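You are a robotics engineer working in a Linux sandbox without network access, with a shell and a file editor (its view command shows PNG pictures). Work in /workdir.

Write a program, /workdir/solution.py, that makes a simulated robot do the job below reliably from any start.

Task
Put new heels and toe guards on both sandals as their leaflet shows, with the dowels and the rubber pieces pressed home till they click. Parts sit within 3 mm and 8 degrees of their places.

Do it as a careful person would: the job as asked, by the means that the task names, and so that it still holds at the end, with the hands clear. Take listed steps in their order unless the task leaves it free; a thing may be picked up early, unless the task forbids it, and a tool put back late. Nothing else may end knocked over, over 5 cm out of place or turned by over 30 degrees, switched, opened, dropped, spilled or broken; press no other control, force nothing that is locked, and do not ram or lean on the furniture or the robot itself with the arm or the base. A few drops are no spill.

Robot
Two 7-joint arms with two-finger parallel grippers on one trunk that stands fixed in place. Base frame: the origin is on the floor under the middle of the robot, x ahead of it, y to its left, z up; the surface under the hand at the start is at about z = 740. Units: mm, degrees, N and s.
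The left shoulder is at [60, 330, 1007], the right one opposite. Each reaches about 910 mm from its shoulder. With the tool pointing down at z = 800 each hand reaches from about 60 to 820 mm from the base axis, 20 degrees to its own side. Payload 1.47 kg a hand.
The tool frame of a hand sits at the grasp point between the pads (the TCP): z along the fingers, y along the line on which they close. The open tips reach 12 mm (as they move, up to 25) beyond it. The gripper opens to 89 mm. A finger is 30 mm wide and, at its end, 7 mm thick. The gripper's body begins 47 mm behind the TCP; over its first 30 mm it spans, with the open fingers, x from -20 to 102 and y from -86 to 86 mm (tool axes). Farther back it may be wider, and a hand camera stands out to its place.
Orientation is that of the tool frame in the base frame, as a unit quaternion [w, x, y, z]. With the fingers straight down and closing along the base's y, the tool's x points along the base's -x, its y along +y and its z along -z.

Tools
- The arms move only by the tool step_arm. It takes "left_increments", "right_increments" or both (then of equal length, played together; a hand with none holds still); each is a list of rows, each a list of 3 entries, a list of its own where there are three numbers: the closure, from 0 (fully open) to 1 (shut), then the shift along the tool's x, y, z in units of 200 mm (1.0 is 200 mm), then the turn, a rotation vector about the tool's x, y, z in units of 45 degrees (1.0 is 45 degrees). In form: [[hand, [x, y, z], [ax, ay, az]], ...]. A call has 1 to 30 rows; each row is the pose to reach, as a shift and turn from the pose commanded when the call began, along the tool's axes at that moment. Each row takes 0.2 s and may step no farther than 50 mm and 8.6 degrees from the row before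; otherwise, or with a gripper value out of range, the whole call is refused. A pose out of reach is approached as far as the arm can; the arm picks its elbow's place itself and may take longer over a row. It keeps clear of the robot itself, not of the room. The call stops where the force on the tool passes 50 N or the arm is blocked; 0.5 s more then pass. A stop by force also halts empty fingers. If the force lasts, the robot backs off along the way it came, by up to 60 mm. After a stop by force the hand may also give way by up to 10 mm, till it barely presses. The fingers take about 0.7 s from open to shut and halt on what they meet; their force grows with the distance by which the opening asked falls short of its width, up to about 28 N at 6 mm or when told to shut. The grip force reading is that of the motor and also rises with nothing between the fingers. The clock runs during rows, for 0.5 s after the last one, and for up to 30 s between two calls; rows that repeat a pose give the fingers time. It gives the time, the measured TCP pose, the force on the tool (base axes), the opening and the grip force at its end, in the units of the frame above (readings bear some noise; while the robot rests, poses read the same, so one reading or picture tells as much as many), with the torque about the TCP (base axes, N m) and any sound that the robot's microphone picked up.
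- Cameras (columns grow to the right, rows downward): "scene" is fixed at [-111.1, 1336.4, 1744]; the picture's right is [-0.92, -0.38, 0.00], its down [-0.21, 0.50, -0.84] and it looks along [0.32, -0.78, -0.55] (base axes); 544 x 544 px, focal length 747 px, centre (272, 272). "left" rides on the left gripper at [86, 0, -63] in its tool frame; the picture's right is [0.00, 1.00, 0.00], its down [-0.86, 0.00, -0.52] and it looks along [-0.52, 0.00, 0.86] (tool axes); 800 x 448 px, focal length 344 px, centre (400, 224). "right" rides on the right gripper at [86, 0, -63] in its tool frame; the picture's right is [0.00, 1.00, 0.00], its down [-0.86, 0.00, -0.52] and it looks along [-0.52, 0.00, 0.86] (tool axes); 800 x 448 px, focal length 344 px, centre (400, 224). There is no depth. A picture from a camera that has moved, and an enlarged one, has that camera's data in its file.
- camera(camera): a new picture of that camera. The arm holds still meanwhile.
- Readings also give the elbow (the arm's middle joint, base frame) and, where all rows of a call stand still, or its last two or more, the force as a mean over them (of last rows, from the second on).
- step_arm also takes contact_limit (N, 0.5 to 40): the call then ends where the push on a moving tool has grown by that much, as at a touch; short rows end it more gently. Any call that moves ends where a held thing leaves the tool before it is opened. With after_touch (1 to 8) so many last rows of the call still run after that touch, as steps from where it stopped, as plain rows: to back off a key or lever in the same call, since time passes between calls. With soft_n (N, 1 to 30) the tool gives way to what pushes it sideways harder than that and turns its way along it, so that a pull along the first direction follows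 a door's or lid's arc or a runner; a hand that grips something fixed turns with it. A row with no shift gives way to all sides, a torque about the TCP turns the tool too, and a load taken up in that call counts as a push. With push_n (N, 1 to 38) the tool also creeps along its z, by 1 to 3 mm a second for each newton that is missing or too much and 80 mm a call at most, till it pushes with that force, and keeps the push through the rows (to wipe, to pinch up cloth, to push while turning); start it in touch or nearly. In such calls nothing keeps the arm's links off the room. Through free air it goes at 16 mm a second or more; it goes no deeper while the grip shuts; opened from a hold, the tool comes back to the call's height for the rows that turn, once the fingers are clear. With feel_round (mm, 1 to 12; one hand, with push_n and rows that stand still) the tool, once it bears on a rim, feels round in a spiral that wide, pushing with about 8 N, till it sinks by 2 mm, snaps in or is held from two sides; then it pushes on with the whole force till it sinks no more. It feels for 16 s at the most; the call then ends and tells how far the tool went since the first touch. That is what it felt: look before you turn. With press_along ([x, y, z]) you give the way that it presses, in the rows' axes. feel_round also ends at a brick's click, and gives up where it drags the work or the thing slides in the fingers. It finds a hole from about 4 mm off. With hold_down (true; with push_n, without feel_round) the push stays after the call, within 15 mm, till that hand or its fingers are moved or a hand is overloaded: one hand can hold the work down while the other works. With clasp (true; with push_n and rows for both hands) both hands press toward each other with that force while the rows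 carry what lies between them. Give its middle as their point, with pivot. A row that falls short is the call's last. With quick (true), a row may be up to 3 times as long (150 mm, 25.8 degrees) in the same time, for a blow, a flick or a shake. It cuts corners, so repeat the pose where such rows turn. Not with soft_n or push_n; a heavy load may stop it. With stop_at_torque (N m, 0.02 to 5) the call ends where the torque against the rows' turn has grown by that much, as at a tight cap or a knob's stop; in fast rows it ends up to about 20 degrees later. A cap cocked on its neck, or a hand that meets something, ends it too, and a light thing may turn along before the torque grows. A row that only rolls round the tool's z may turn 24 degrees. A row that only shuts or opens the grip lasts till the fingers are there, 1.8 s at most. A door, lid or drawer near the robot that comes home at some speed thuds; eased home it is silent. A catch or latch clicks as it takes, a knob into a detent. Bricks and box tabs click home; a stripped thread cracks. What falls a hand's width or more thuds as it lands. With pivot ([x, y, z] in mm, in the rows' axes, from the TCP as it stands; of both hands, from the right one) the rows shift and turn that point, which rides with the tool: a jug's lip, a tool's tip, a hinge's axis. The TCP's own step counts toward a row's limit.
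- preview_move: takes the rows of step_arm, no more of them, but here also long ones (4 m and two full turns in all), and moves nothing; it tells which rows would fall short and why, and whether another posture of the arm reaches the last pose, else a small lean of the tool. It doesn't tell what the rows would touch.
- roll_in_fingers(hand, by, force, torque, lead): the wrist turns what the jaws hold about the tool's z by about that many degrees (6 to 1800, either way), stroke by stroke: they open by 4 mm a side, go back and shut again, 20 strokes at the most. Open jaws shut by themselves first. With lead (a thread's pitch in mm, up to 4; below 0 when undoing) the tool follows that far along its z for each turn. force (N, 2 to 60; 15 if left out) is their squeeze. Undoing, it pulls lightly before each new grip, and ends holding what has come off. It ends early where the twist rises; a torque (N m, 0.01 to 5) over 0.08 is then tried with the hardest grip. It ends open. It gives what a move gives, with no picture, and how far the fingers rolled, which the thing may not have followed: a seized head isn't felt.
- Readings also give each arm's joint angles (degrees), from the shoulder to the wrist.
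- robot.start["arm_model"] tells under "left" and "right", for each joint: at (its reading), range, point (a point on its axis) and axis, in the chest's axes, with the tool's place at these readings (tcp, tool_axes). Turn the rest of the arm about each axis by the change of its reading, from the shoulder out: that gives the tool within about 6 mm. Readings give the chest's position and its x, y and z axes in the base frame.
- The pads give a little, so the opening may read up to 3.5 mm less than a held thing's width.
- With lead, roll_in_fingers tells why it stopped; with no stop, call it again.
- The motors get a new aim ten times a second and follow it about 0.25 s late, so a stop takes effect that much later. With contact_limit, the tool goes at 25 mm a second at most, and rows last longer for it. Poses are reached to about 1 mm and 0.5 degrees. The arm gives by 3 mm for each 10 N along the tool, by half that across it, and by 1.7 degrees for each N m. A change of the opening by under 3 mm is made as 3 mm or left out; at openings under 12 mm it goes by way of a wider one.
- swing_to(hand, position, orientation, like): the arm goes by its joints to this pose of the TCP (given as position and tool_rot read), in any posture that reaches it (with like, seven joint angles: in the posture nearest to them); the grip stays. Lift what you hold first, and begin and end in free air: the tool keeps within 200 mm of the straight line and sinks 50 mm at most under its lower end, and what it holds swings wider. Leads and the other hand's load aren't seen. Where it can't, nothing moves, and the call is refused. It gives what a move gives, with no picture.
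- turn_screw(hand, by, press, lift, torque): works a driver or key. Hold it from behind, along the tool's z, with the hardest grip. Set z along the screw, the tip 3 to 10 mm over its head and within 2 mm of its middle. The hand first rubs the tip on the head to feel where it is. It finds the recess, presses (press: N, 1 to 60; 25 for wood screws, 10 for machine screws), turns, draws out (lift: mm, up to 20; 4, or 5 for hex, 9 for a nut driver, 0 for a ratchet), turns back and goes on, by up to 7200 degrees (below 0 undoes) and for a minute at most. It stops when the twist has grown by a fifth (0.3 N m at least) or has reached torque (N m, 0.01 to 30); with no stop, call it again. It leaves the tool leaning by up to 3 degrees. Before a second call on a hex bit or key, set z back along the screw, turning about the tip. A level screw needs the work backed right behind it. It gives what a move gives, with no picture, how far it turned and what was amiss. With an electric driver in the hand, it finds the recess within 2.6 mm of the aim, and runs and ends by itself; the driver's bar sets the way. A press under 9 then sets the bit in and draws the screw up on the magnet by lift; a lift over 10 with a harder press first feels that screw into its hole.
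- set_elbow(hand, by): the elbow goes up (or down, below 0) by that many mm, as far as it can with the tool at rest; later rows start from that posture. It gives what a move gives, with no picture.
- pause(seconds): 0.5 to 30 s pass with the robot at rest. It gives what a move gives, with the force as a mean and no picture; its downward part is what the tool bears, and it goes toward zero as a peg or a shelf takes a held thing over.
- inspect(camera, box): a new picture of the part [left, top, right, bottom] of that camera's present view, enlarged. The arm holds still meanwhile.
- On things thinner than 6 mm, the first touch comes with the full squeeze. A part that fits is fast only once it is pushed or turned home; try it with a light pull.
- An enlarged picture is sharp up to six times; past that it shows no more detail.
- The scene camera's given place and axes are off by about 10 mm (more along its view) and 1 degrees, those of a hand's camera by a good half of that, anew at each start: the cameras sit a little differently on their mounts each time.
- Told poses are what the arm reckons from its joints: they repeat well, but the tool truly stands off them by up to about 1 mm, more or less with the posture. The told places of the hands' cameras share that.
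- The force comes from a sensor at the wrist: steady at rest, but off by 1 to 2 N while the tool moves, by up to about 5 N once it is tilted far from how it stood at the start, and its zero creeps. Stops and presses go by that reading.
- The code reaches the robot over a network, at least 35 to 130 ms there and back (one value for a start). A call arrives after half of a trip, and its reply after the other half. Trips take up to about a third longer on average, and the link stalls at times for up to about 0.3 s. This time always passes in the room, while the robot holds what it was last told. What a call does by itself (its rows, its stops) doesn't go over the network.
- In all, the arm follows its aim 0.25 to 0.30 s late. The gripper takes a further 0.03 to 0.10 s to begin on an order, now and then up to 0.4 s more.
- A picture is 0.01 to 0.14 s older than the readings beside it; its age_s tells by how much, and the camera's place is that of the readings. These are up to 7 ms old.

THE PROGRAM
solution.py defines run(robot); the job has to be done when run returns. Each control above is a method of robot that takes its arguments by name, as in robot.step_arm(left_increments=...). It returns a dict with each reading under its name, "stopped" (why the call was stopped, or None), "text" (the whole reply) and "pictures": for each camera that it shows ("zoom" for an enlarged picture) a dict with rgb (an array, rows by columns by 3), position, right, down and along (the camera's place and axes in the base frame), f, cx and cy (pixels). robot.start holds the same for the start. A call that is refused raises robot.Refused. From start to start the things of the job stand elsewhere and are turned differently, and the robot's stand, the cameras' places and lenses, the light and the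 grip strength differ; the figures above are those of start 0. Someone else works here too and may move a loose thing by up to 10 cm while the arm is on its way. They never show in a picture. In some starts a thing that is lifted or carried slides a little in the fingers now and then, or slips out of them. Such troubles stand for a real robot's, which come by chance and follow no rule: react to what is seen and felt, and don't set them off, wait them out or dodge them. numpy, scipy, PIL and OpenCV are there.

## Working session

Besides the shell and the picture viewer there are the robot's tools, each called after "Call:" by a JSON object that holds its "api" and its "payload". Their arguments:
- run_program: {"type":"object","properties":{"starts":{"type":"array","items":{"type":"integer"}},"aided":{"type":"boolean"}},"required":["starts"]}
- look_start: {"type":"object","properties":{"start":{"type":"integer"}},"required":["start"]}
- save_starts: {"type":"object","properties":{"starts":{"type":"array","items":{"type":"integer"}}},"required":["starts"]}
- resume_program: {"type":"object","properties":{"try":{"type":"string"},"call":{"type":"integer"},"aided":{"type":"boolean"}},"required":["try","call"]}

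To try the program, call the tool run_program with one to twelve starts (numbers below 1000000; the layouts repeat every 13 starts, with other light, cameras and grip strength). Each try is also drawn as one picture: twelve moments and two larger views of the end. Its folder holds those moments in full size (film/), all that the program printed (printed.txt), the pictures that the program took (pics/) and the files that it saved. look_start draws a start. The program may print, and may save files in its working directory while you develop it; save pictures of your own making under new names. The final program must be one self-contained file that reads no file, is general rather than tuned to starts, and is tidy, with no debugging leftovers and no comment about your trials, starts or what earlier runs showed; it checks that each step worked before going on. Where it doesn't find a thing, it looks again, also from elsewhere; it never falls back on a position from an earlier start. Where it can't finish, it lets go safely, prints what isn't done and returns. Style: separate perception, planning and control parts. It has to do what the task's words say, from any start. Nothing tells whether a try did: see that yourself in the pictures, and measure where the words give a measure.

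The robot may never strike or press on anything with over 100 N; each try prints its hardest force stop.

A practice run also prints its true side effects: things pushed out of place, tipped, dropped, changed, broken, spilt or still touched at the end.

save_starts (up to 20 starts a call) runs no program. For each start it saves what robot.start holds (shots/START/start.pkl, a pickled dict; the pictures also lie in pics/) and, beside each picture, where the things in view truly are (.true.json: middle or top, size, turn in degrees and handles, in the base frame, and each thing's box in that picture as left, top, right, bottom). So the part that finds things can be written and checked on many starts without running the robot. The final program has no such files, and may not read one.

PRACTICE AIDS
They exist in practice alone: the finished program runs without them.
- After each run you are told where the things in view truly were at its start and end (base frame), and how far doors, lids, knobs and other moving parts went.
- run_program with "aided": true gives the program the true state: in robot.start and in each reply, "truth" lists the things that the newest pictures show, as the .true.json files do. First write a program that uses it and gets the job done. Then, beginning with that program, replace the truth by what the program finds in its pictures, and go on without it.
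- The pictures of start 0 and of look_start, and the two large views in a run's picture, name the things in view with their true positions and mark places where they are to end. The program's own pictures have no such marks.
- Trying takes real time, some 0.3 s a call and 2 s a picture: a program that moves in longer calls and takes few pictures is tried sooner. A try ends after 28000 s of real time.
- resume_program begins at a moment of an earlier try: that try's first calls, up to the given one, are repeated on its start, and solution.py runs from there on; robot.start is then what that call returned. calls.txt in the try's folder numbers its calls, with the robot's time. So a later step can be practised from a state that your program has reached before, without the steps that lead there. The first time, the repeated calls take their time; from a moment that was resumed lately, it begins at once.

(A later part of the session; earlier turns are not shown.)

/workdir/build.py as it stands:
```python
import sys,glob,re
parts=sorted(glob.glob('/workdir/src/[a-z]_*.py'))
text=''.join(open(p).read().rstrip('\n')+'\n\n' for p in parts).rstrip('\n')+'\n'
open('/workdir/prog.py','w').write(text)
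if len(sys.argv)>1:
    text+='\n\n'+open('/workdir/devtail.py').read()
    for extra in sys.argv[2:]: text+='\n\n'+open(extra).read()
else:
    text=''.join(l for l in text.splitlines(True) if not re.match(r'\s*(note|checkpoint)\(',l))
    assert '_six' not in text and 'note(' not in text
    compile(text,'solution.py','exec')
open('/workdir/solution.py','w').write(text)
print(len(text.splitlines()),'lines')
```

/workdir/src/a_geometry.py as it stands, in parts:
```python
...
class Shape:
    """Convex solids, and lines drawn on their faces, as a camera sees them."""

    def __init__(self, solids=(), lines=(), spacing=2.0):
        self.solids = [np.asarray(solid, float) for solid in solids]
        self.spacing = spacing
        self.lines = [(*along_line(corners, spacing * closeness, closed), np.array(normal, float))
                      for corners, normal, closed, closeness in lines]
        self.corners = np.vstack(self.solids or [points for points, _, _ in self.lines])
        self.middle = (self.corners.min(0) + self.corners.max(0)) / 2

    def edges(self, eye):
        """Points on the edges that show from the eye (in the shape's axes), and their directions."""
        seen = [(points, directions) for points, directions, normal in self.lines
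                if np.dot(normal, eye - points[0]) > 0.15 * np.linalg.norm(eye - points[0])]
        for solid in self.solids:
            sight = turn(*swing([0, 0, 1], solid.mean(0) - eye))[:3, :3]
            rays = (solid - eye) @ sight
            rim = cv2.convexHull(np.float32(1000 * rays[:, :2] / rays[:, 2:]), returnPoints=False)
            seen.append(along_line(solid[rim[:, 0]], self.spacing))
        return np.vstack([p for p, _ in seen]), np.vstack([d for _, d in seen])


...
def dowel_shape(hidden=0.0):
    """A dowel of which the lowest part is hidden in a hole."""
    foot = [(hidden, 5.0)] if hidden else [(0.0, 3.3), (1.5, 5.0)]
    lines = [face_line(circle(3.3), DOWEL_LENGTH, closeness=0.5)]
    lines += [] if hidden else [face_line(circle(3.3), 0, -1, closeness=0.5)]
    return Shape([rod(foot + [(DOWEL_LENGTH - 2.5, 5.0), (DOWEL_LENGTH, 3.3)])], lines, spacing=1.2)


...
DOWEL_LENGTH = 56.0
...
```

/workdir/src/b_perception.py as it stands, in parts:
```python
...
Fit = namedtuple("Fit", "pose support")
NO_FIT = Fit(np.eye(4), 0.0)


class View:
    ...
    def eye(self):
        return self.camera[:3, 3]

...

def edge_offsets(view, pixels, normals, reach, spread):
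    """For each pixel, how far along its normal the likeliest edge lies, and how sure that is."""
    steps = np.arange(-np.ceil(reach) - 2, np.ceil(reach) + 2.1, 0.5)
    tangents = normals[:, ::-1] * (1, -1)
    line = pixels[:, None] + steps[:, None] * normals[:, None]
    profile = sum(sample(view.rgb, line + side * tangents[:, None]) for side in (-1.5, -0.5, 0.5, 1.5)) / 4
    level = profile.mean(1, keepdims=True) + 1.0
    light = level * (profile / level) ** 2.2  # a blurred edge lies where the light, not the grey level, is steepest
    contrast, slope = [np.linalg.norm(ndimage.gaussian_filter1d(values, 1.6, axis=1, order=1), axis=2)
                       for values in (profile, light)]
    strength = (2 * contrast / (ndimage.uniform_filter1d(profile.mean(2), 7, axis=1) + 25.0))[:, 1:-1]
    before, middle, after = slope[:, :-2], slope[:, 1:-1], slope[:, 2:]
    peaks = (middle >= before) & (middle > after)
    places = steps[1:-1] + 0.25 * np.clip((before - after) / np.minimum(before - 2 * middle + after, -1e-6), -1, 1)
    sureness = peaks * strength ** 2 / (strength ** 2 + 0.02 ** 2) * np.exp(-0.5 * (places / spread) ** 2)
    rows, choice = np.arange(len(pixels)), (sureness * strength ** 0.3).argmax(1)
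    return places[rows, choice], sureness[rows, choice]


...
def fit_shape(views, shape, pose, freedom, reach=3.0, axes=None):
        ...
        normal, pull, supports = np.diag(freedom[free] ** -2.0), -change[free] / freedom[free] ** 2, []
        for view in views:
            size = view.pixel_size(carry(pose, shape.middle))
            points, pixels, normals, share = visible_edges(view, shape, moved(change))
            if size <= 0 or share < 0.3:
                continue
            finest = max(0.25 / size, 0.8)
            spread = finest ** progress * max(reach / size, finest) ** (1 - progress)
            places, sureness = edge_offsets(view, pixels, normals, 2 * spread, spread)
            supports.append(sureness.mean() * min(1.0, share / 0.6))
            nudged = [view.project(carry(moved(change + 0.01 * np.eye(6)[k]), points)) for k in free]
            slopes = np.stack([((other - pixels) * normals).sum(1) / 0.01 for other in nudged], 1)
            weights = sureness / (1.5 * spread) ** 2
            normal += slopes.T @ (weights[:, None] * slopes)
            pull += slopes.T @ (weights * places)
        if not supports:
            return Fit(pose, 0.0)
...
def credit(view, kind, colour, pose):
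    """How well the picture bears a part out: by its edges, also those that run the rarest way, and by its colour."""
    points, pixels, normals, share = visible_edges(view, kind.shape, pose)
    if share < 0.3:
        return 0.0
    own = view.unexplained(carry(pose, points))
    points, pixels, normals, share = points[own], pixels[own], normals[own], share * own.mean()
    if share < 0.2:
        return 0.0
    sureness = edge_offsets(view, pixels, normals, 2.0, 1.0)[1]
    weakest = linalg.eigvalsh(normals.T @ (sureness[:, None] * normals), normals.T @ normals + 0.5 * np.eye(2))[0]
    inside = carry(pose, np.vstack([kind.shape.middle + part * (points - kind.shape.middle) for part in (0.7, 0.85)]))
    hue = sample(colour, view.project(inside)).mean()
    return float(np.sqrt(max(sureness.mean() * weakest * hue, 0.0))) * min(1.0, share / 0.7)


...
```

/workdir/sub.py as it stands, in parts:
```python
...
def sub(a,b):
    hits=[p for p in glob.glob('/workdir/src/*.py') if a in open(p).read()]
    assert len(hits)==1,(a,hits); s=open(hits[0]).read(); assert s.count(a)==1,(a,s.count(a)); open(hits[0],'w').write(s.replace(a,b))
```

```bash
cd /workdir && cat src/f_job.py; cat t54.py; cat both.sh; cat sub.py
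```

```text
# =============================================================================
# The job
# =============================================================================

STEPS = [(DOWEL, y) for y in HOLE_PLACES[:, 1]] + [(kind, y) for kind in FLAT_KINDS for y in SANDAL_Y]
NUDGES = ((0, 0), (0, 0), (0, 1.3), (0, -1.3), (1.3, 0), (-1.3, 0))
ATTEMPTS = 12
ASKEW = 3.5  # a part that lies farther off its site is not on its dowels or pins


class Job:
    def __init__(self, robot):
        self.crew = Crew(robot)
        self.scout = Scout(robot, self.crew)
        self.left_over = list(STEPS)
        self.last_seen = None  # where a part was before it went missing

    @property
    def bench(self):
        return self.scout.bench

    # ----- getting a part into the hand

    def choose(self, kind, site):
        """The part to take next and the plan for it; one that lies badly is seen to first."""
        bench, arms = self.bench, self.crew.arms
        ready = [part for part in bench.spare(kind) if bench.is_ready(part)]
        for part in bench.spare(kind):
            plan = part not in ready and plan_recovery(bench, arms, part)
            if plan:
                return plan, part
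        for planner in (partial(plan_transfer, site=site), plan_recovery):
            options = [(plan, part) for part in ready for plan in [planner(bench, arms, part)] if plan]
            if options:
                return min(options, key=lambda option: option[0].cost + 0.4 * arms.index(option[0].arm))
        raise NotToBeHad("no %s is to be seen where a hand can take it" % kind.name)

    def take(self, plan, part):
        """Looks once more at the part and picks it up."""
        bench, arm = self.bench, plan.arm
        self.scout.use(arm)
        arm.ask_opening(plan.opening)
        arm.travel(look_pose(bench, plan, part), bench.travel_z)
        found = self.scout.sight(arm.look(), part)
        bench.loose.remove(part)
        self.last_seen = part.middle
        if found is None:
            raise Trouble("the %s is no longer where it was" % part.kind.name)
        if not poses_agree(found.pose, part.pose, 15.0, 30.0):
            bench.loose.append(found)
            raise Trouble("the %s lies otherwise than it seemed" % part.kind.name)
        tool = found.pose @ inverse(plan.held)
        bench.snags.append(tool)
        before = shift(*40.0 * way_in(tool)) @ tool
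        arm.go(raised_to(before, arm.aim[2, 3]), rest=0)
        if not arm.move(before, tool, step=5.0, touch=4.0) and arm.height_over(tool) > 2.0:
            raise Trouble("something is in the fingers' way to the %s" % part.kind.name)
        arm.grip(plan.width, plan.opening)
        arm.load = Part(part.kind, inverse(arm.pose) @ found.pose)
        self.last_seen = None
        aside = way_out(bench, found, tool, plan.width)
        if aside is not None:
            note("ASIDE", aside)
            arm.move(shift(z=aside[2]) @ tool, shift(*aside) @ tool, step=4.0, touch=5.0)
        arm.go(shift(z=25.0) @ arm.aim, step=10.0, rest=0)
        bench.snags.pop()

    def drag(self, drag, part):
        """Moves a part, or what stands beside it, with the finger tips; the part has to be looked for again then."""
        bench, arm = self.bench, drag.arm
        note("DRAG", drag.thing.kind.name, arm.side, part.middle, yaw_and_lean(drag.tool), drag.way, drag.force, drag.cost)
        bench.snags.append(drag.tool)
        bench.loose.remove(part)
        self.last_seen = part.middle
        self.scout.use(arm)
        arm.ask_opening(0.0)
        arm.travel(raised_to(drag.tool, bench.table_z + 160.0), bench.travel_z)
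        if not arm.move(drag.tool, step=5.0, touch=3.0) and arm.height_over(drag.tool) > 4.0:
            raise Trouble("something is in the fingers' way to the %s" % drag.thing.kind.name)
        if drag.thing.kind is RACK:
            bench.rack_leeway -= np.linalg.norm(drag.way)
        arm.draw(drag.tool, drag.way, drag.force)
        drag.thing.pose = shift(*drag.way) @ drag.thing.pose
        self.last_seen = part.middle
        arm.rise(bench.table_z + 160.0 - arm.pose[2, 3])

    def hold_of(self, arm):
        """Looks how the part sits in the fingers, and gives that as a plan without a target."""
        arm.go(raised_to(arm.aim, self.bench.table_z + 170.0))
        fit = fit_held(arm.look(), arm.load.kind, arm.load.pose)
        note("HOLD", _six(inverse(arm.load.pose) @ fit.pose), fit.support)
        if fit.support > 0.45:
            arm.load.pose = fit.pose
        return Plan(arm, arm.load.pose, arm.held_width, None, None, 0.0)

    def set_right(self, arm):
        """Gets the part in the fingers right side up if it can, by way of the other hand. Returns the hold on it."""
        kind, hold = arm.load.kind, self.hold_of(arm)
        handover = upright_hold(kind, hold.held) is None and plan_handover(self.crew.arms, hold, kind)
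        if handover:
            note("HANDOVER", arm.side, yaw_and_lean(handover.giving), yaw_and_lean(handover.taking), handover.plan.width, handover.plan.cost)
            self.crew.hand_over(arm, handover)
            hold = self.hold_of(handover.plan.arm)
            self.scout.use(hold.arm)
        held = upright_hold(kind, hold.held)
        hold.arm.load.pose = hold.held if held is None else held
        return hold._replace(held=hold.arm.load.pose)

    def lay_down(self, hold, site):
        """Leaves the part in the fingers on a free spot of the table."""
        arm, kind = hold.arm, hold.arm.load.kind
        self.scout.use(arm)
        target = plan_laying(self.bench, self.crew.arms, hold, kind, site)
        note("LAY", _six(target))
        tool = target @ inverse(hold.held)
        arm.travel(shift(z=50.0) @ tool, tool[2, 3] + CARRYING_HEIGHT, rest=0)
        arm.move(shift(z=-6.0) @ tool, step=5.0, touch=3.0)
        arm.ease()
        arm.let_go()
        part = Part(kind, target)
        if self.bench.is_ready(part):
            self.bench.loose.append(part)
        else:
            self.last_seen = part.middle
        arm.rise(50.0)

    def fetch(self, kind, site):
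        """Takes a part and returns the plan for it; or None if it could only be moved to be taken better."""
        if self.bench.misses(kind) and (self.last_seen is not None or not self.bench.spare(kind)):
            self.scout.search(kind, place_of(site) if self.last_seen is None else self.last_seen)
        self.last_seen = None
        plan, part = self.choose(kind, site)
        if isinstance(plan, Drag):
            self.drag(plan, part)
            return None
        note("PLAN", kind.name, plan.arm.side, part.middle, yaw_and_lean(part.pose @ inverse(plan.held)), plan.width, plan.cost, plan.target is None)
        self.take(plan, part)
        if plan.target is not None:
            return plan
        hold = self.set_right(plan.arm)
        if kind is DOWEL and upright_hold(kind, hold.held) is not None:
            plan = plan_placing(self.bench, hold, kind, site, self.bench.solids())
            if plan.cost < np.inf:
                return plan
        self.lay_down(hold, site)
        return None

    # ----- putting it in its place

    def aim_at(self, view, kind, y):
        """Where a part of this kind has to enter, from the hole, dowels or pins that the view shows."""
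        site = self.bench.site(kind, y)
        if kind is DOWEL:
            return fit_hole(view, site)
        if kind is GUARD:
            return fit_pins(view, site)
        hidden = DOWEL_LENGTH - kind.entry
        fits = [fit_standing_dowel(view, self.bench.site(DOWEL, y + side * HOLE_Y), hidden, 4.0) for side in (1, -1)]
        tops = [top_of(fit.pose) for fit in fits]
        note("TOPS", [carry(inverse(site), top).round(2).tolist() for top in tops], [round(f.support, 2) for f in fits])
        pose = shift(*np.mean(tops, 0)[:2], site[2, 3]) @ turn(z=azimuth(tops[0] - tops[1]) - 90.0)
        return Fit(pose, min(fit.support for fit in fits))

    def line_up(self, arm, spin, y):
        """Looks at the part in the fingers and at its place. Returns how it is held and where it has to go."""
        kind = arm.load.kind
        site = self.bench.site(kind, y)
        tool = site @ spin @ inverse(arm.load.pose)
        back = turn(z=heading(tool))[:3, 0] * (15.0 if kind is DOWEL else 45.0)
        stance = shift(*back) @ shift(z=DOWEL_LENGTH + 20.0 if kind is DOWEL else kind.entry + 25.0) @ tool
        arm.travel(stance, stance[2, 3] + (5.0 if gap(arm.aim, tool) > 20.0 else 0.0))
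        view = arm.look()
        grip = fit_held(view, kind, arm.load.pose)
        target = self.aim_at(view.behind([Part(kind, view.tool @ grip.pose).solid]), kind, y)
        note("HELD", _six(inverse(arm.load.pose) @ grip.pose), grip.support, "TARGET", _six(inverse(site) @ target.pose), target.support)
        if not poses_agree(grip.pose, arm.load.pose, 3.0, 4.0):
            arm.load.pose = grip.pose
        return grip.pose, target.pose if target.support > 0.55 else site

    def enter(self, arm, tool):
        """Lowers the part into its hole or onto its dowels or pins. Tells whether it went in."""
        kind = arm.load.kind
        inside = max(kind.entry - 8.0, 0.0)
        arm.go(raised_to(tool, arm.aim[2, 3]), shift(z=kind.entry + 12.0) @ tool, step=15.0, rest=2)
        arm.sounds.clear()
        note("GOAL", _six(tool), "entry z", tool[2, 3] + kind.entry)
        arm.move(shift(z=inside) @ tool, step=3.0, touch=3.0)
        touched = arm.height_over(tool)
        arm.press(tool, 7.0, 6.0 if kind in RUBBER_KINDS else -inside - 1.0, step=1.5)
        height = arm.height_over(tool)
        note("ENTER", kind.name, touched, height, arm.push)
        if kind is DOWEL:  # it sinks a little under a light push once it is in the hole
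            return height < max(touched - 2.2, inside + 1.0)
        return arm.clicked or -1.5 < height < inside + 4.5

    def push_on(self, arm, held, tool):
        """Pushes the part down as far as the fingers' grip allows. Tells whether it is safe to let go."""
        kind = arm.load.kind
        if not kind.clicks:
            arm.move(shift(z=-2.0) @ tool, step=3.0, touch=4.0)
            arm.press(tool, 18.0, -1.5)
        else:
            arm.press(tool, 26.0, 2.5)
        note("END", arm.clicked, arm.height_over(tool), arm.push)
        home = arm.clicked if kind.clicks else abs(arm.height_over(tool)) < 1.6
        arm.ease()
        if home:
            return True
        view = arm.look()
        x, y, z = place_of(view.tool @ fit_held(view, kind, held).pose) - place_of(tool @ held)
        note("UNSURE", x, y, z)
        return np.hypot(x, y) < 3.5 and z < (7.5 if kind is DOWEL else 4.8)

    def set_on(self, arm, spin, y):
        """Puts the part in the fingers in its place and lets go. Tells whether it clicked."""
        kind = arm.load.kind
        sag = 0.0  # a picture tells distance poorly: by so much the part hangs lower than it seems
        for nudge in NUDGES:
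            held, target = self.line_up(arm, spin, y)
            sight = carry(held, kind.shape.middle) - place_of(arm.mount)
            held = shift(*sag * sight / -np.dot(arm.aim[2, :3], sight)) @ held
            tool = target @ shift(*nudge) @ spin @ inverse(held)
            if self.enter(arm, tool):
                if kind in HEEL_KINDS:  # the dowels have play and follow
                    tool = self.bench.site(kind, y) @ spin @ inverse(held)
                if self.push_on(arm, held, tool):
                    arm.let_go()
                    arm.rise(55.0)
                    return arm.clicked
            elif abs(arm.height_over(tool) - kind.entry - 0.5) > 1.3:
                sag = np.clip(sag + arm.height_over(tool) - kind.entry - 0.5, -6.0, 6.0)
            note("BLOCKED", arm.height_over(tool), arm.force - arm.idle_force, sag)
            arm.ease()
            arm.rise(max(kind.entry - arm.height_over(tool), 0.0) + 15.0)
        raise Trouble("the %s does not go on" % kind.name)

    def inspect(self, views, kind, y):
        """How far, sideways and in height, the views show a part off its site; None if they show none there."""
        site = self.bench.site(kind, y)
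        fit = max((fit_on_site(view, kind, site) for view in views), key=lambda fit: fit.support, default=NO_FIT)
        note("INSPECT", kind.name, _six(inverse(site) @ fit.pose), fit.support)
        height = fit.pose[2, 3] - site[2, 3]
        return (gap(fit.pose, site), height) if fit.support > 0.6 and height > -2.0 else None

    def press_home(self, kind, y):
        """Presses on the part with the finger tips, and makes sure that it ends at its height."""
        top = carry(self.bench.site(kind, y), (0, 0, kind.height))
        opening = 0.0 if kind.clicks else 20.0
        arm, tool = plan_press(self.bench, self.crew.arms, top, opening)
        self.scout.use(arm)
        arm.ask_opening(opening)
        arm.travel(shift(z=kind.entry + 15.0) @ tool, top[2] + kind.entry + 45.0)
        arm.sounds.clear()
        note("PRESS", _six(tool))
        arm.move(shift(z=-3.0) @ tool, step=3.0, touch=3.0)
        arm.press(tool, 38.0 if kind.clicks else 20.0, 3.5, step=3.0)
        height = arm.height_over(tool)
        note("END", arm.clicked, height, arm.push)
        arm.ease()
        arm.rise(kind.entry + 30.0)
        if not (arm.clicked or abs(height) < 2.2):
            raise Trouble("the %s is %.1f mm off its height" % (kind.name, height))

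    # ----- the steps

    def clear_hands(self, site):
        """Frees the hands after a step has failed."""
        self.crew.disengage()
        for arm in self.crew.arms:
            try:
                if arm.load is not None:
                    self.lay_down(self.hold_of(arm), site)
            finally:
                if arm.load is not None:
                    self.last_seen = carry(arm.pose @ arm.load.pose, arm.load.kind.shape.middle)
                    arm.leave_load()

    def fell_into_place(self, kind, y):
        """Tells whether the part that has slipped came down on its site; if so it is pressed home."""
        site = self.bench.site(kind, y)
        if gap(shift(*self.last_seen), site) > 35.0:
            return False
        off = self.inspect(self.scout.look_closely(carry(site, (0, 0, kind.height))), kind, y)
        if off is None or off[0] > ASKEW:
            return False
        self.press_home(kind, y)
        return True

    def attempt(self, kind, y):
        """One go at putting a part in its place. Tells whether it is there now."""
        site = self.bench.site(kind, y)
        plan = self.fetch(kind, site)
        if plan is None:
            return False
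        clicked = self.set_on(plan.arm, placed_at(inverse(site) @ plan.target, (0, 0, 0)), y)
        self.last_seen = place_of(site)
        off = self.inspect([plan.arm.look()], kind, y)
        if off and (clicked if kind.clicks else off[1] < 2.5 and off[0] < ASKEW):
            return True
        if off and off[0] > ASKEW:
            raise Trouble("the %s lies askew" % kind.name)
        self.press_home(kind, y)
        return True

    def fit(self, kind, y):
        """Puts a part in its place, whatever happens on the way. Tells whether that was done."""
        site = self.bench.site(kind, y)
        attempts, mishap = ATTEMPTS, None
        while attempts > 0:
            attempts -= 1
            try:
                if mishap:
                    self.clear_hands(site)
                if (isinstance(mishap, Slipped) and self.fell_into_place(kind, y)) or self.attempt(kind, y):
                    self.bench.fitted.append(Part(kind, site))
                    self.last_seen = None
                    return True
                mishap = None
            except SETBACKS as trouble:
                note("TROUBLE", repr(trouble))
                print("%s: %s" % (name_of(kind, y), trouble))
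                mishap = trouble
                if isinstance(trouble, Slipped):
                    self.last_seen = trouble.place
                if isinstance(trouble, NotToBeHad):
                    self.bench.forget(kind)
                    attempts -= ATTEMPTS // 3
                checkpoint(self)
        self.clear_hands(site)
        self.last_seen = None
        return False

    def has_to_wait(self, kind, y):
        """Tells whether something that belongs under the part is not on yet."""
        earlier = self.left_over[:self.left_over.index((kind, y))]
        return kind in HEEL_KINDS and any(other_y * y > 0 for _, other_y in earlier)

    def work(self):
        """Goes through the steps that are left, in the leaflet's order."""
        for kind, y in list(self.left_over):
            checkpoint(self)
            if not self.has_to_wait(kind, y) and self.fit(kind, y):
                self.left_over.remove((kind, y))
            if any(arm.heard_pop for arm in self.crew.arms):
                self.review()

    def review(self):
        """Presses once more on each dowel and rubber piece that lies open; one that is not home is to be done anew."""
        for arm in self.crew.arms:
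            arm.heard_pop = False
        for kind, y in STEPS:
            covered = kind is DOWEL and (TIP, SANDAL_Y[int(y < 0)]) not in self.left_over
            if not kind.clicks or covered or (kind, y) in self.left_over:
                continue
            try:
                self.press_home(kind, y)
            except Trouble as trouble:
                print("%s: %s" % (name_of(kind, y), trouble))
                self.crew.disengage()
                self.bench.strike_off(kind, y)
                self.left_over = [step for step in STEPS if step in self.left_over or step == (kind, y)]

    def withdraw(self):
        """Leaves the hands empty and clear of everything."""
        steps = [] if self.bench is None else [partial(self.clear_hands, self.bench.stand)]
        for step in steps + [partial(self.crew.park, arm) for arm in self.crew.arms]:
            try:
                step()
            except SETBACKS as trouble:
                print(trouble)


def name_of(kind, y):
    return "%s on the %s sandal" % (kind.name, "left" if y > 0 else "right")


def run(robot):
    job = Job(robot)
    try:
        job.scout.get_bearings()
        job.work()
        job.review()
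        job.work()
    except SETBACKS as trouble:
        print(trouble)
    job.withdraw()
    print("Not done: " + ", ".join(name_of(*step) for step in job.left_over) if job.left_over else "All parts are on.")
from t41 import *
from t50 import OLD,NEW
import functools
def dshape(r):
    lines=[face_line(circle(3.3),DOWEL_LENGTH,closeness=.5),face_line(circle(3.3),0,-1,closeness=.5)]
    return Shape([rod([(0.,3.3),(1.5,r),(DOWEL_LENGTH-2.5,r),(DOWEL_LENGTH,3.3)])],lines,spacing=1.2)
KS=[DOWEL._replace(shape=dshape(r)) for r in (4.6,4.8,5.0,5.2)]
names=['025_start2','036_start6','035_start7','036_start15','035_start2','036_start7','035_start4','036_start20','035_start8','036_start3'][int(sys.argv[1])::2]
seen=[]
for name in names:
    for c in cases(name,14):
        if c['kind'] is not DOWEL or min([np.linalg.norm(t-c['mid']) for t in c['truth']],default=99)>4 or any(np.linalg.norm(c['mid']-s)<3 for s in seen): continue
        seen.append(c['mid']); b=c['bench']
        views=[v.behind(b.solids()).knowing(b.loose+b.fitted) for v in c['views']]
        P.edge_offsets=OLD; f0=fit_fallen(views,DOWEL,c['point'],b.table_points(15.0))
        col=[likeness(v,DOWEL,b.table_points(15.)) for v in views]; row=[]
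        P.edge_offsets=NEW; f1=fit_fallen(views,DOWEL,c['point'],b.table_points(15.0))
        for k in KS:
            p=fit_freely(views,k,f0.pose,1.0).pose
            row.append(np.mean([credit(v,k,cc,p) for v,cc in zip(views,col)]))
        t=min(c['truth'],key=lambda t:np.linalg.norm(t-c['mid']))
        print(name[2:],'z%d'%c['mid'][2],'old %d new %d'%(100*f0.support,100*f1.support),(100*np.array(row)).round(),'err',*['%.1f'%np.linalg.norm(carry(f.pose,DOWEL.shape.middle)-t) for f in (f0,f1)],flush=True)
(timeout 570 python3 $1 0 $2 > /tmp/d.txt 2>&1 &  timeout 570 python3 $1 1 $2 > /tmp/l.txt 2>&1; wait); cat /tmp/d.txt /tmp/l.txt | sed 's/np.float64//g; s/array//g; s/\(\.[0-9]\)[0-9]*/\1/g; s/  */ /g'
import glob
def sub(a,b):
    hits=[p for p in glob.glob('/workdir/src/*.py') if a in open(p).read()]
    assert len(hits)==1,(a,hits); s=open(hits[0]).read(); assert s.count(a)==1,(a,s.count(a)); open(hits[0],'w').write(s.replace(a,b))
```

```bash
cd /workdir && diff -r old/src_037 src; cat t50.py | head -40
```

```text
diff -r old/src_037/a_geometry.py src/a_geometry.py
290,292c290,292
< def guard_outline(scale):
<     half = np.array([(-10.6, 26.0), (2.0, 24.3), (8.0, 22.0), (13.4, 18.2), (17.9, 12.9), (20.9, 6.6)])
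<     return scale * np.vstack([half, [(22.0, 0.0)], half[::-1] * (1, -1)])
---
> def guard_outline():
>     half = np.array([(-10.8, 26.2), (2.0, 24.5), (8.1, 22.2), (13.5, 18.4), (18.1, 13.0), (21.1, 6.7)])
>     return np.vstack([half, [(22.2, 0.0)], half[::-1] * (1, -1)])
344c344
< BLOCK = Kind("heel block", 2, slab(heel_outline(1.0), heel_outline(0.895), 30.0, 5.5, HOLE_Y, True),
---
> BLOCK = Kind("heel block", 2, slab(heel_outline(1.0), heel_outline(0.9), 30.0, 5.5, HOLE_Y, True),
346c346
< TIP = Kind("heel tip", 2, slab(heel_outline(0.895), heel_outline(0.89), 10.0, 5.25, HOLE_Y, False),
---
> TIP = Kind("heel tip", 2, slab(heel_outline(0.902), heel_outline(0.898), 10.0, 5.25, HOLE_Y, False),
348c348
< GUARD = Kind("toe guard", 2, slab(guard_outline(1.0), guard_outline(1.0), 10.0, 3.25, PIN_Y, False),
---
> GUARD = Kind("toe guard", 2, slab(guard_outline(), guard_outline(), 10.0, 3.25, PIN_Y, False),
diff -r old/src_037/b_perception.py src/b_perception.py
167,174c167,174
<     slope = 2 * ndimage.gaussian_filter1d(profile, 1.6, axis=1, order=1)
<     contrast = np.linalg.norm(slope, axis=2)
<     strength = contrast / (ndimage.uniform_filter1d(profile.mean(2), 7, axis=1) + 25.0)
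<     middle = contrast[:, 1:-1]
<     peaks = (middle >= contrast[:, :-2]) & (middle > contrast[:, 2:])
<     bend = np.minimum(contrast[:, :-2] - 2 * middle + contrast[:, 2:], -1e-6)
<     places = steps[1:-1] + 0.25 * np.clip((contrast[:, :-2] - contrast[:, 2:]) / bend, -1, 1)
<     strength = strength[:, 1:-1]
---
>     level = profile.mean(1, keepdims=True) + 1.0
>     light = level * (profile / level) ** 2.2  # a blurred edge lies where the light, not the grey level, is steepest
>     contrast, slope = [np.linalg.norm(ndimage.gaussian_filter1d(values, 1.6, axis=1, order=1), axis=2)
>                        for values in (profile, light)]
>     strength = (2 * contrast / (ndimage.uniform_filter1d(profile.mean(2), 7, axis=1) + 25.0))[:, 1:-1]
>     before, middle, after = slope[:, :-2], slope[:, 1:-1], slope[:, 2:]
>     peaks = (middle >= before) & (middle > after)
>     places = steps[1:-1] + 0.25 * np.clip((before - after) / np.minimum(before - 2 * middle + after, -1e-6), -1, 1)
271c271
<         if hole.support > 0.65 and view.shows(carry(hole.pose, HOLE.corners)).all():
---
>         if hole.support > 0.6 and view.shows(carry(hole.pose, HOLE.corners)).all():
diff -r old/src_037/c_planning.py src/c_planning.py
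165a166,169
>     def strike_off(self, kind, y):
>         """Strikes a part off the list of those that are in place."""
>         self.fitted = [part for part in self.fitted if part.kind is not kind or gap(part.pose, self.site(kind, y)) > 10]
> 
diff -r old/src_037/d_control.py src/d_control.py
19a20
>         self.heard_pop = False  # the sound of a push fit that comes apart
69c70,72
<         self.sounds += [line for line in reply["text"].splitlines() if line.startswith("heard")]
---
>         heard = [line for line in reply["text"].splitlines() if line.startswith("heard")]
>         self.sounds += heard
>         self.heard_pop |= any("pop" in sound for sound in heard)
213,215c216,218
<     def ease(self, line):
<         """Takes the load off, on the vertical through the pose."""
<         self.move(placed_at(line, (*line[:2, 3], self.pose[2, 3] + 0.3)), step=4.0, rest=1)
---
>     def ease(self):
>         """Takes most of the load off; a light push stays, lest the fingers lever out what they have pressed in."""
>         self.move(shift(z=-0.07 * np.clip(self.push, 0.0, 20.0)) @ self.pose, step=4.0, rest=1)
diff -r old/src_037/f_job.py src/f_job.py
119c119
<         arm.ease(tool)
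---
>         arm.ease()
207c207
<         arm.ease(tool)
---
>         arm.ease()
234c234
<             arm.ease(tool)
---
>             arm.ease()
260c260
<         arm.ease(tool)
---
>         arm.ease()
344a345,346
>             if any(arm.heard_pop for arm in self.crew.arms):
>                 self.review()
347,353c349,354
<         """Makes sure, by a last look and in doubt by touch, that the rubber pieces are still home."""
<         bench = self.bench
<         outlook = plan_view(bench, self.crew.arms, self.scout.on_stand(85, 0, 330))
<         views = [self.scout.look_from(*outlook)] if outlook else []
<         for kind, y in product(RUBBER_KINDS, SANDAL_Y):
<             off = self.inspect(views, kind, y)
<             if (kind, y) in self.left_over or (off and off[0] < ASKEW and off[1] < 3.5):
---
>         """Presses once more on each dowel and rubber piece that lies open; one that is not home is to be done anew."""
>         for arm in self.crew.arms:
>             arm.heard_pop = False
>         for kind, y in STEPS:
>             covered = kind is DOWEL and (TIP, SANDAL_Y[int(y < 0)]) not in self.left_over
>             if not kind.clicks or covered or (kind, y) in self.left_over:
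360,362c361,362
<                 site = bench.site(kind, y)
<                 bench.fitted = [part for part in bench.fitted if part.kind is not kind or gap(part.pose, site) > 25.0]
<                 self.left_over.append((kind, y))
---
>                 self.bench.strike_off(kind, y)
>                 self.left_over = [step for step in STEPS if step in self.left_over or step == (kind, y)]
from off import *
from prog import *
import collections,re
src=open('old/final_037.py').read(); g=dict(vars(P)); exec(src[src.index('def edge_offsets'):src.index('def visible_edges')],g)
OLD,NEW=g['edge_offsets'],P.edge_offsets
SH={k.name:k.shape for k in (DOWEL,RACK)+FLAT_KINDS}; SH.update(hole=HOLE,pins=PINS,**{'dowel%d'%h:dowel_shape(float(h)) for h in (12,17,20,50)})
def blurred(rgb,s): 
    return np.float32(255*cv2.GaussianBlur((rgb/255)**2.2,(0,0),s)**(1/2.2)+np.random.default_rng(0).normal(0,1.2,rgb.shape)).clip(0,255)
if __name__=='__main__':
    res=collections.defaultdict(list)
    for s in [4,6,10,14,15,16,17,18,19,20,21,22][int(sys.argv[1])::2]:
        try: r=Run('023_start%d'%s); best={}
        except EOFError: print('skip',s); continue
        for f in r.log['fits']:
            c=r.log['views'][f['view']]['caller']; c=[x for x in c if x in('take','line_up','attempt','survey_side','survey_dowels','review')]
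            if not c or f['support']<.6 or len(f['px'])<8: continue
            key=(f['view'],c[-1],tuple((place_of(f['pose'])/15).round()),f['caller']=='fit_held')
            if key not in best or f['support']>best[key]['support']: best[key]=f
        for key,f in best.items():
            v=r.view(f['view'])
            def miss(n):
                if n=='hole' and key[1]!='line_up': return 99
                if n=='hole' and key[3]: return 99
                px=v.project(carry(f['pose'],SH[n].edges(carry(inverse(f['pose']),v.eye))[0])); return KDTree(px).query(f['px'])[0].mean()
            n=min(SH,key=miss)
            if miss(n)>.9: continue
            if n=='dowel' and key[3]: v.opening-=2.5
            base=v.rgb; out=[]
            for rgb in (base,blurred(base,0.9)):
                v.rgb=rgb
                for e in (OLD,NEW):
                    P.edge_offsets=e; q=fit_shape(v,SH[n],f['pose'],f['freedom'],2.0); d=six(inverse(f['pose'])@q.pose)
                    out+=[q.support,np.hypot(*d[:2]),d[2]]
            res[(key[1]+('/held' if key[3] else ''),n)].append(out)
    pickle.dump(dict(res),open('/tmp/r%s.pkl'%sys.argv[1],'wb'))
```

```bash
cd /workdir && cat > /tmp/ed.py <<'EOF'
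import sys; sys.path.insert(0,'/workdir')
from sub import sub
sub('''    """Convex solids, and lines drawn on their faces, as a camera sees them."""

    def __init__(self, solids=(), lines=(), spacing=2.0):
        self.solids = [np.asarray(solid, float) for solid in solids]
        self.spacing = spacing
''','''    """Convex solids, and lines drawn on their faces, as a camera sees them. A shaded one darkens toward its rim."""

    def __init__(self, solids=(), lines=(), spacing=2.0, shaded=False):
        self.solids = [np.asarray(solid, float) for solid in solids]
        self.spacing, self.shaded = spacing, shaded
''')
sub('''(DOWEL_LENGTH, 3.3)])], lines, spacing=1.2)''','''(DOWEL_LENGTH, 3.3)])], lines, 1.2, shaded=not hidden)''')
sub('''def edge_offsets(view, pixels, normals, reach, spread):
    """For each pixel, how far along its normal the likeliest edge lies, and how sure that is."""
''','''def edge_offsets(view, pixels, normals, reach, spread, shaded):
    """For each pixel, how far along its normal the likeliest edge lies, and how sure that is.

    A blurred edge between even faces lies where the light is steepest; a shaded rim shows better in the grey levels.
    """
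''')
sub('''    light = level * (profile / level) ** 2.2  # a blurred edge lies where the light, not the grey level, is steepest
''','''    light = profile if shaded else level * (profile / level) ** GAMMA
''')
sub('''edge_offsets(view, pixels, normals, 2 * spread, spread)''','''edge_offsets(view, pixels, normals, 2 * spread, spread, shape.shaded)''')
sub('''edge_offsets(view, pixels, normals, 2.0, 1.0)[1]''','''edge_offsets(view, pixels, normals, 2.0, 1.0, kind.shape.shaded)[1]''')
sub('''NO_FIT = Fit(np.eye(4), 0.0)
''','''NO_FIT = Fit(np.eye(4), 0.0)
GAMMA = 2.2  # a picture's grey levels to this power tell the light
''')
EOF
python3 /tmp/ed.py && python3 build.py dev && sed -i 's/^OLD,NEW=.*/OLD,NEW=(lambda *a:g["edge_offsets"](*a[:5])),P.edge_offsets/' t50.py && cat t53.py && sed -n 300,360p src/c_planning.py
```

```text
2580 lines
from t41 import *
from t50 import OLD,NEW
out=[]
names=['025_start2','025_start3','025_start5','025_start6','023_start17','023_start10','023_start16','023_start4','025_start8','025_start11'][int(sys.argv[1])::2]
t0=time.time()
for name in names:
    for c in cases(name,16):
        if time.time()-t0>500: break
        b=c['bench']; kind=c['kind']; row=[]
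        for e in (OLD,NEW):
            P.edge_offsets=e
            views=[v.behind(b.solids()).knowing(b.loose+b.fitted) for v in c['views']]
            fit=fit_fallen(views,kind,c['point'],b.table_points(15.0)); part=b.settled(kind,fit.pose)
            row+=[fit.support*b.has_room_for(part),min([np.linalg.norm(t-part.middle) for t in c['truth']],default=99),tilt_of(part.pose)]
        out.append((name,kind.name,c['sup'],*row))
pickle.dump(out,open('/tmp/x%s.pkl'%sys.argv[1],'wb'))
def crowding(clearance):
    return np.inf if clearance < 2.5 else 0.3 * max(9.0 - clearance, 0.0)


def pick_options(bench, arms, part, grasp, solids):
    """A plan, still without a target, for each arm that can take the part with this grasp."""
    tool = part.pose @ inverse(grasp.held)
    strains = [arm.reach.strain(tool, raised_to(tool, bench.travel_z))
               + 0.02 * max(arm.sign * (bench.stand[1, 3] - part.middle[1]) - 90.0, 0.0) for arm in arms]
    if min(strains) == np.inf or bench.clearance(tool, grasp.width, solids) < 0.6:
        return []
    options = [(np.inf, None)]
    for play in (16, 9):
        opening = min(grasp.width + play, FULL_OPENING)
        if bench.clearance(tool, opening, solids) >= 0.6:
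            room = min(bench.clearance(shift(*height * way_in(tool)) @ tool, opening, solids) for height in (3.0, 30.0))
            options.append((crowding(room) + bench.trespass(tool, opening) + 0.2 * (16 - play), opening))
    cost, opening = min(options, key=lambda option: option[0])
    cost += 3.0 * sum(poses_agree(tool, snag, 12.0, 25.0) for snag in bench.snags)
    return [Plan(arm, grasp.held, grasp.width, opening, None, grasp.cost + cost + strain)
            for arm, strain in zip(arms, strains) if cost + strain < np.inf]


def placing_cost(bench, plan, target, solids):
    tool = target @ inverse(plan.held)
    strain = plan.arm.reach.strain(tool, raised_to(tool, bench.travel_z))
    if strain == np.inf or bench.clearance(shift(z=6.0) @ tool, plan.width + 8, solids) < 2.5:
        return np.inf
    return strain


def plan_placing(bench, plan, kind, site, solids):
    """The plan with the pose at the site as its target; a dowel may be turned about its axis for it."""
    targets = [site]
    if kind is DOWEL:
        facing = heading(site @ inverse(plan.held)) - yaw_of(site)
        targets = [site @ turn(z=yaw - facing) for yaw in (90, 270)]
    costs = [plan.cost + placing_cost(bench, plan, target, solids) for target in targets]
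    return plan._replace(target=targets[int(np.argmin(costs))], cost=min(costs))


def plan_transfer(bench, arms, part, site, limit=ROUGH):
    """The best plan to bring the part to the site in one grasp; None if there is none that costs under the limit."""
    solids = bench.solids(but=part)
    best = None
    for grasp in grasps_of(part.kind):
        for plan in pick_options(bench, arms, part, grasp, solids) if grasp.cost < limit else ():
            plan = plan_placing(bench, plan, part.kind, site, solids) if plan.cost < limit else plan
            if plan.cost < limit:
                best, limit = plan, plan.cost - 0.01
    return best


def upright_hold(kind, held):
    """The part's pose in the tool's axes if the hand can set it down right side up like that; else None."""
    for pose in same_poses(kind, held):
        if lean_of(inverse(pose)) < STEEPEST:
            return pose
    return None
```

```bash
cd /workdir && sed -i 's/return Shape(\[rod(\[(0.,3.3),(1.5,r),(DOWEL_LENGTH-2.5,r),(DOWEL_LENGTH,3.3)\])\],lines,spacing=1.2)/return Shape([rod([(0.,3.3),(1.5,r),(DOWEL_LENGTH-2.5,r),(DOWEL_LENGTH,3.3)])],lines,1.2,True)/' t54.py && time bash both.sh t54.py
```

```text
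5_start2 z744 old 85 new 85 [81. 85. 86. 82.] err 1.1 1.1
5_start7 z753 old 61 new 61 [58. 61. 62. 60.] err 2.3 2.3
5_start7 z755 old 76 new 76 [74. 76. 77. 75.] err 0.4 0.4
5_start2 z754 old 84 new 84 [85. 85. 85. 81.] err 1.3 1.3
5_start4 z755 old 85 new 85 [83. 87. 86. 80.] err 1.3 1.3
5_start4 z755 old 69 new 69 [78. 75. 69. 60.] err 1.6 1.6
5_start4 z755 old 82 new 82 [87. 83. 81. 75.] err 1.7 1.7
5_start4 z748 old 78 new 78 [69. 76. 79. 76.] err 0.4 0.4
5_start8 z748 old 76 new 76 [75. 78. 77. 72.] err 0.9 0.9
5_start8 z744 old 79 new 79 [74. 79. 80. 83.] err 1.1 1.1
5_start8 z744 old 75 new 75 [71. 73. 75. 76.] err 0.5 0.5
5_start8 z744 old 71 new 71 [74. 74. 71. 69.] err 0.7 0.7
5_start8 z744 old 89 new 89 [81. 89. 89. 85.] err 1.4 1.4
6_start6 z754 old 74 new 74 [69. 74. 74. 73.] err 0.3 0.3
6_start6 z754 old 80 new 80 [85. 84. 82. 70.] err 1.1 1.1
6_start6 z744 old 63 new 63 [68. 64. 63. 62.] err 1.1 1.1
6_start6 z818 old 76 new 76 [83. 80. 76. 72.] err 2.2 2.2
6_start6 z744 old 71 new 71 [61. 67. 69. 71.] err 4.2 4.2
6_start15 z754 old 71 new 71 [68. 71. 72. 70.] err 1.2 1.2
6_start15 z754 old 53 new 53 [55. 56. 53. 48.] err 0.7 0.7
6_start7 z755 old 77 new 77 [76. 77. 77. 75.] err 1.9 1.9
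6_start7 z755 old 74 new 74 [88. 83. 74. 65.] err 0.5 0.5
6_start7 z755 old 76 new 76 [65. 72. 76. 76.] err 0.5 0.5
6_start20 z755 old 82 new 82 [75. 80. 82. 80.] err 0.3 0.3
6_start20 z767 old 77 new 77 [77. 77. 79. 75.] err 0.6 0.6
6_start20 z843 old 84 new 84 [77. 80. 84. 82.] err 0.4 0.4
6_start20 z768 old 80 new 80 [74. 79. 81. 76.] err 0.4 0.4
6_start3 z753 old 67 new 67 [71. 71. 74. 76.] err 2.5 2.5
6_start3 z754 old 52 new 52 [61. 58. 52. 45.] err 1.0 1.0
real	1m44.821s
user	3m22.688s
sys	0m0.701s
```

```bash
cd /workdir && python3 build.py dev && cp -r src old/src_042
```

```text
2580 lines
```

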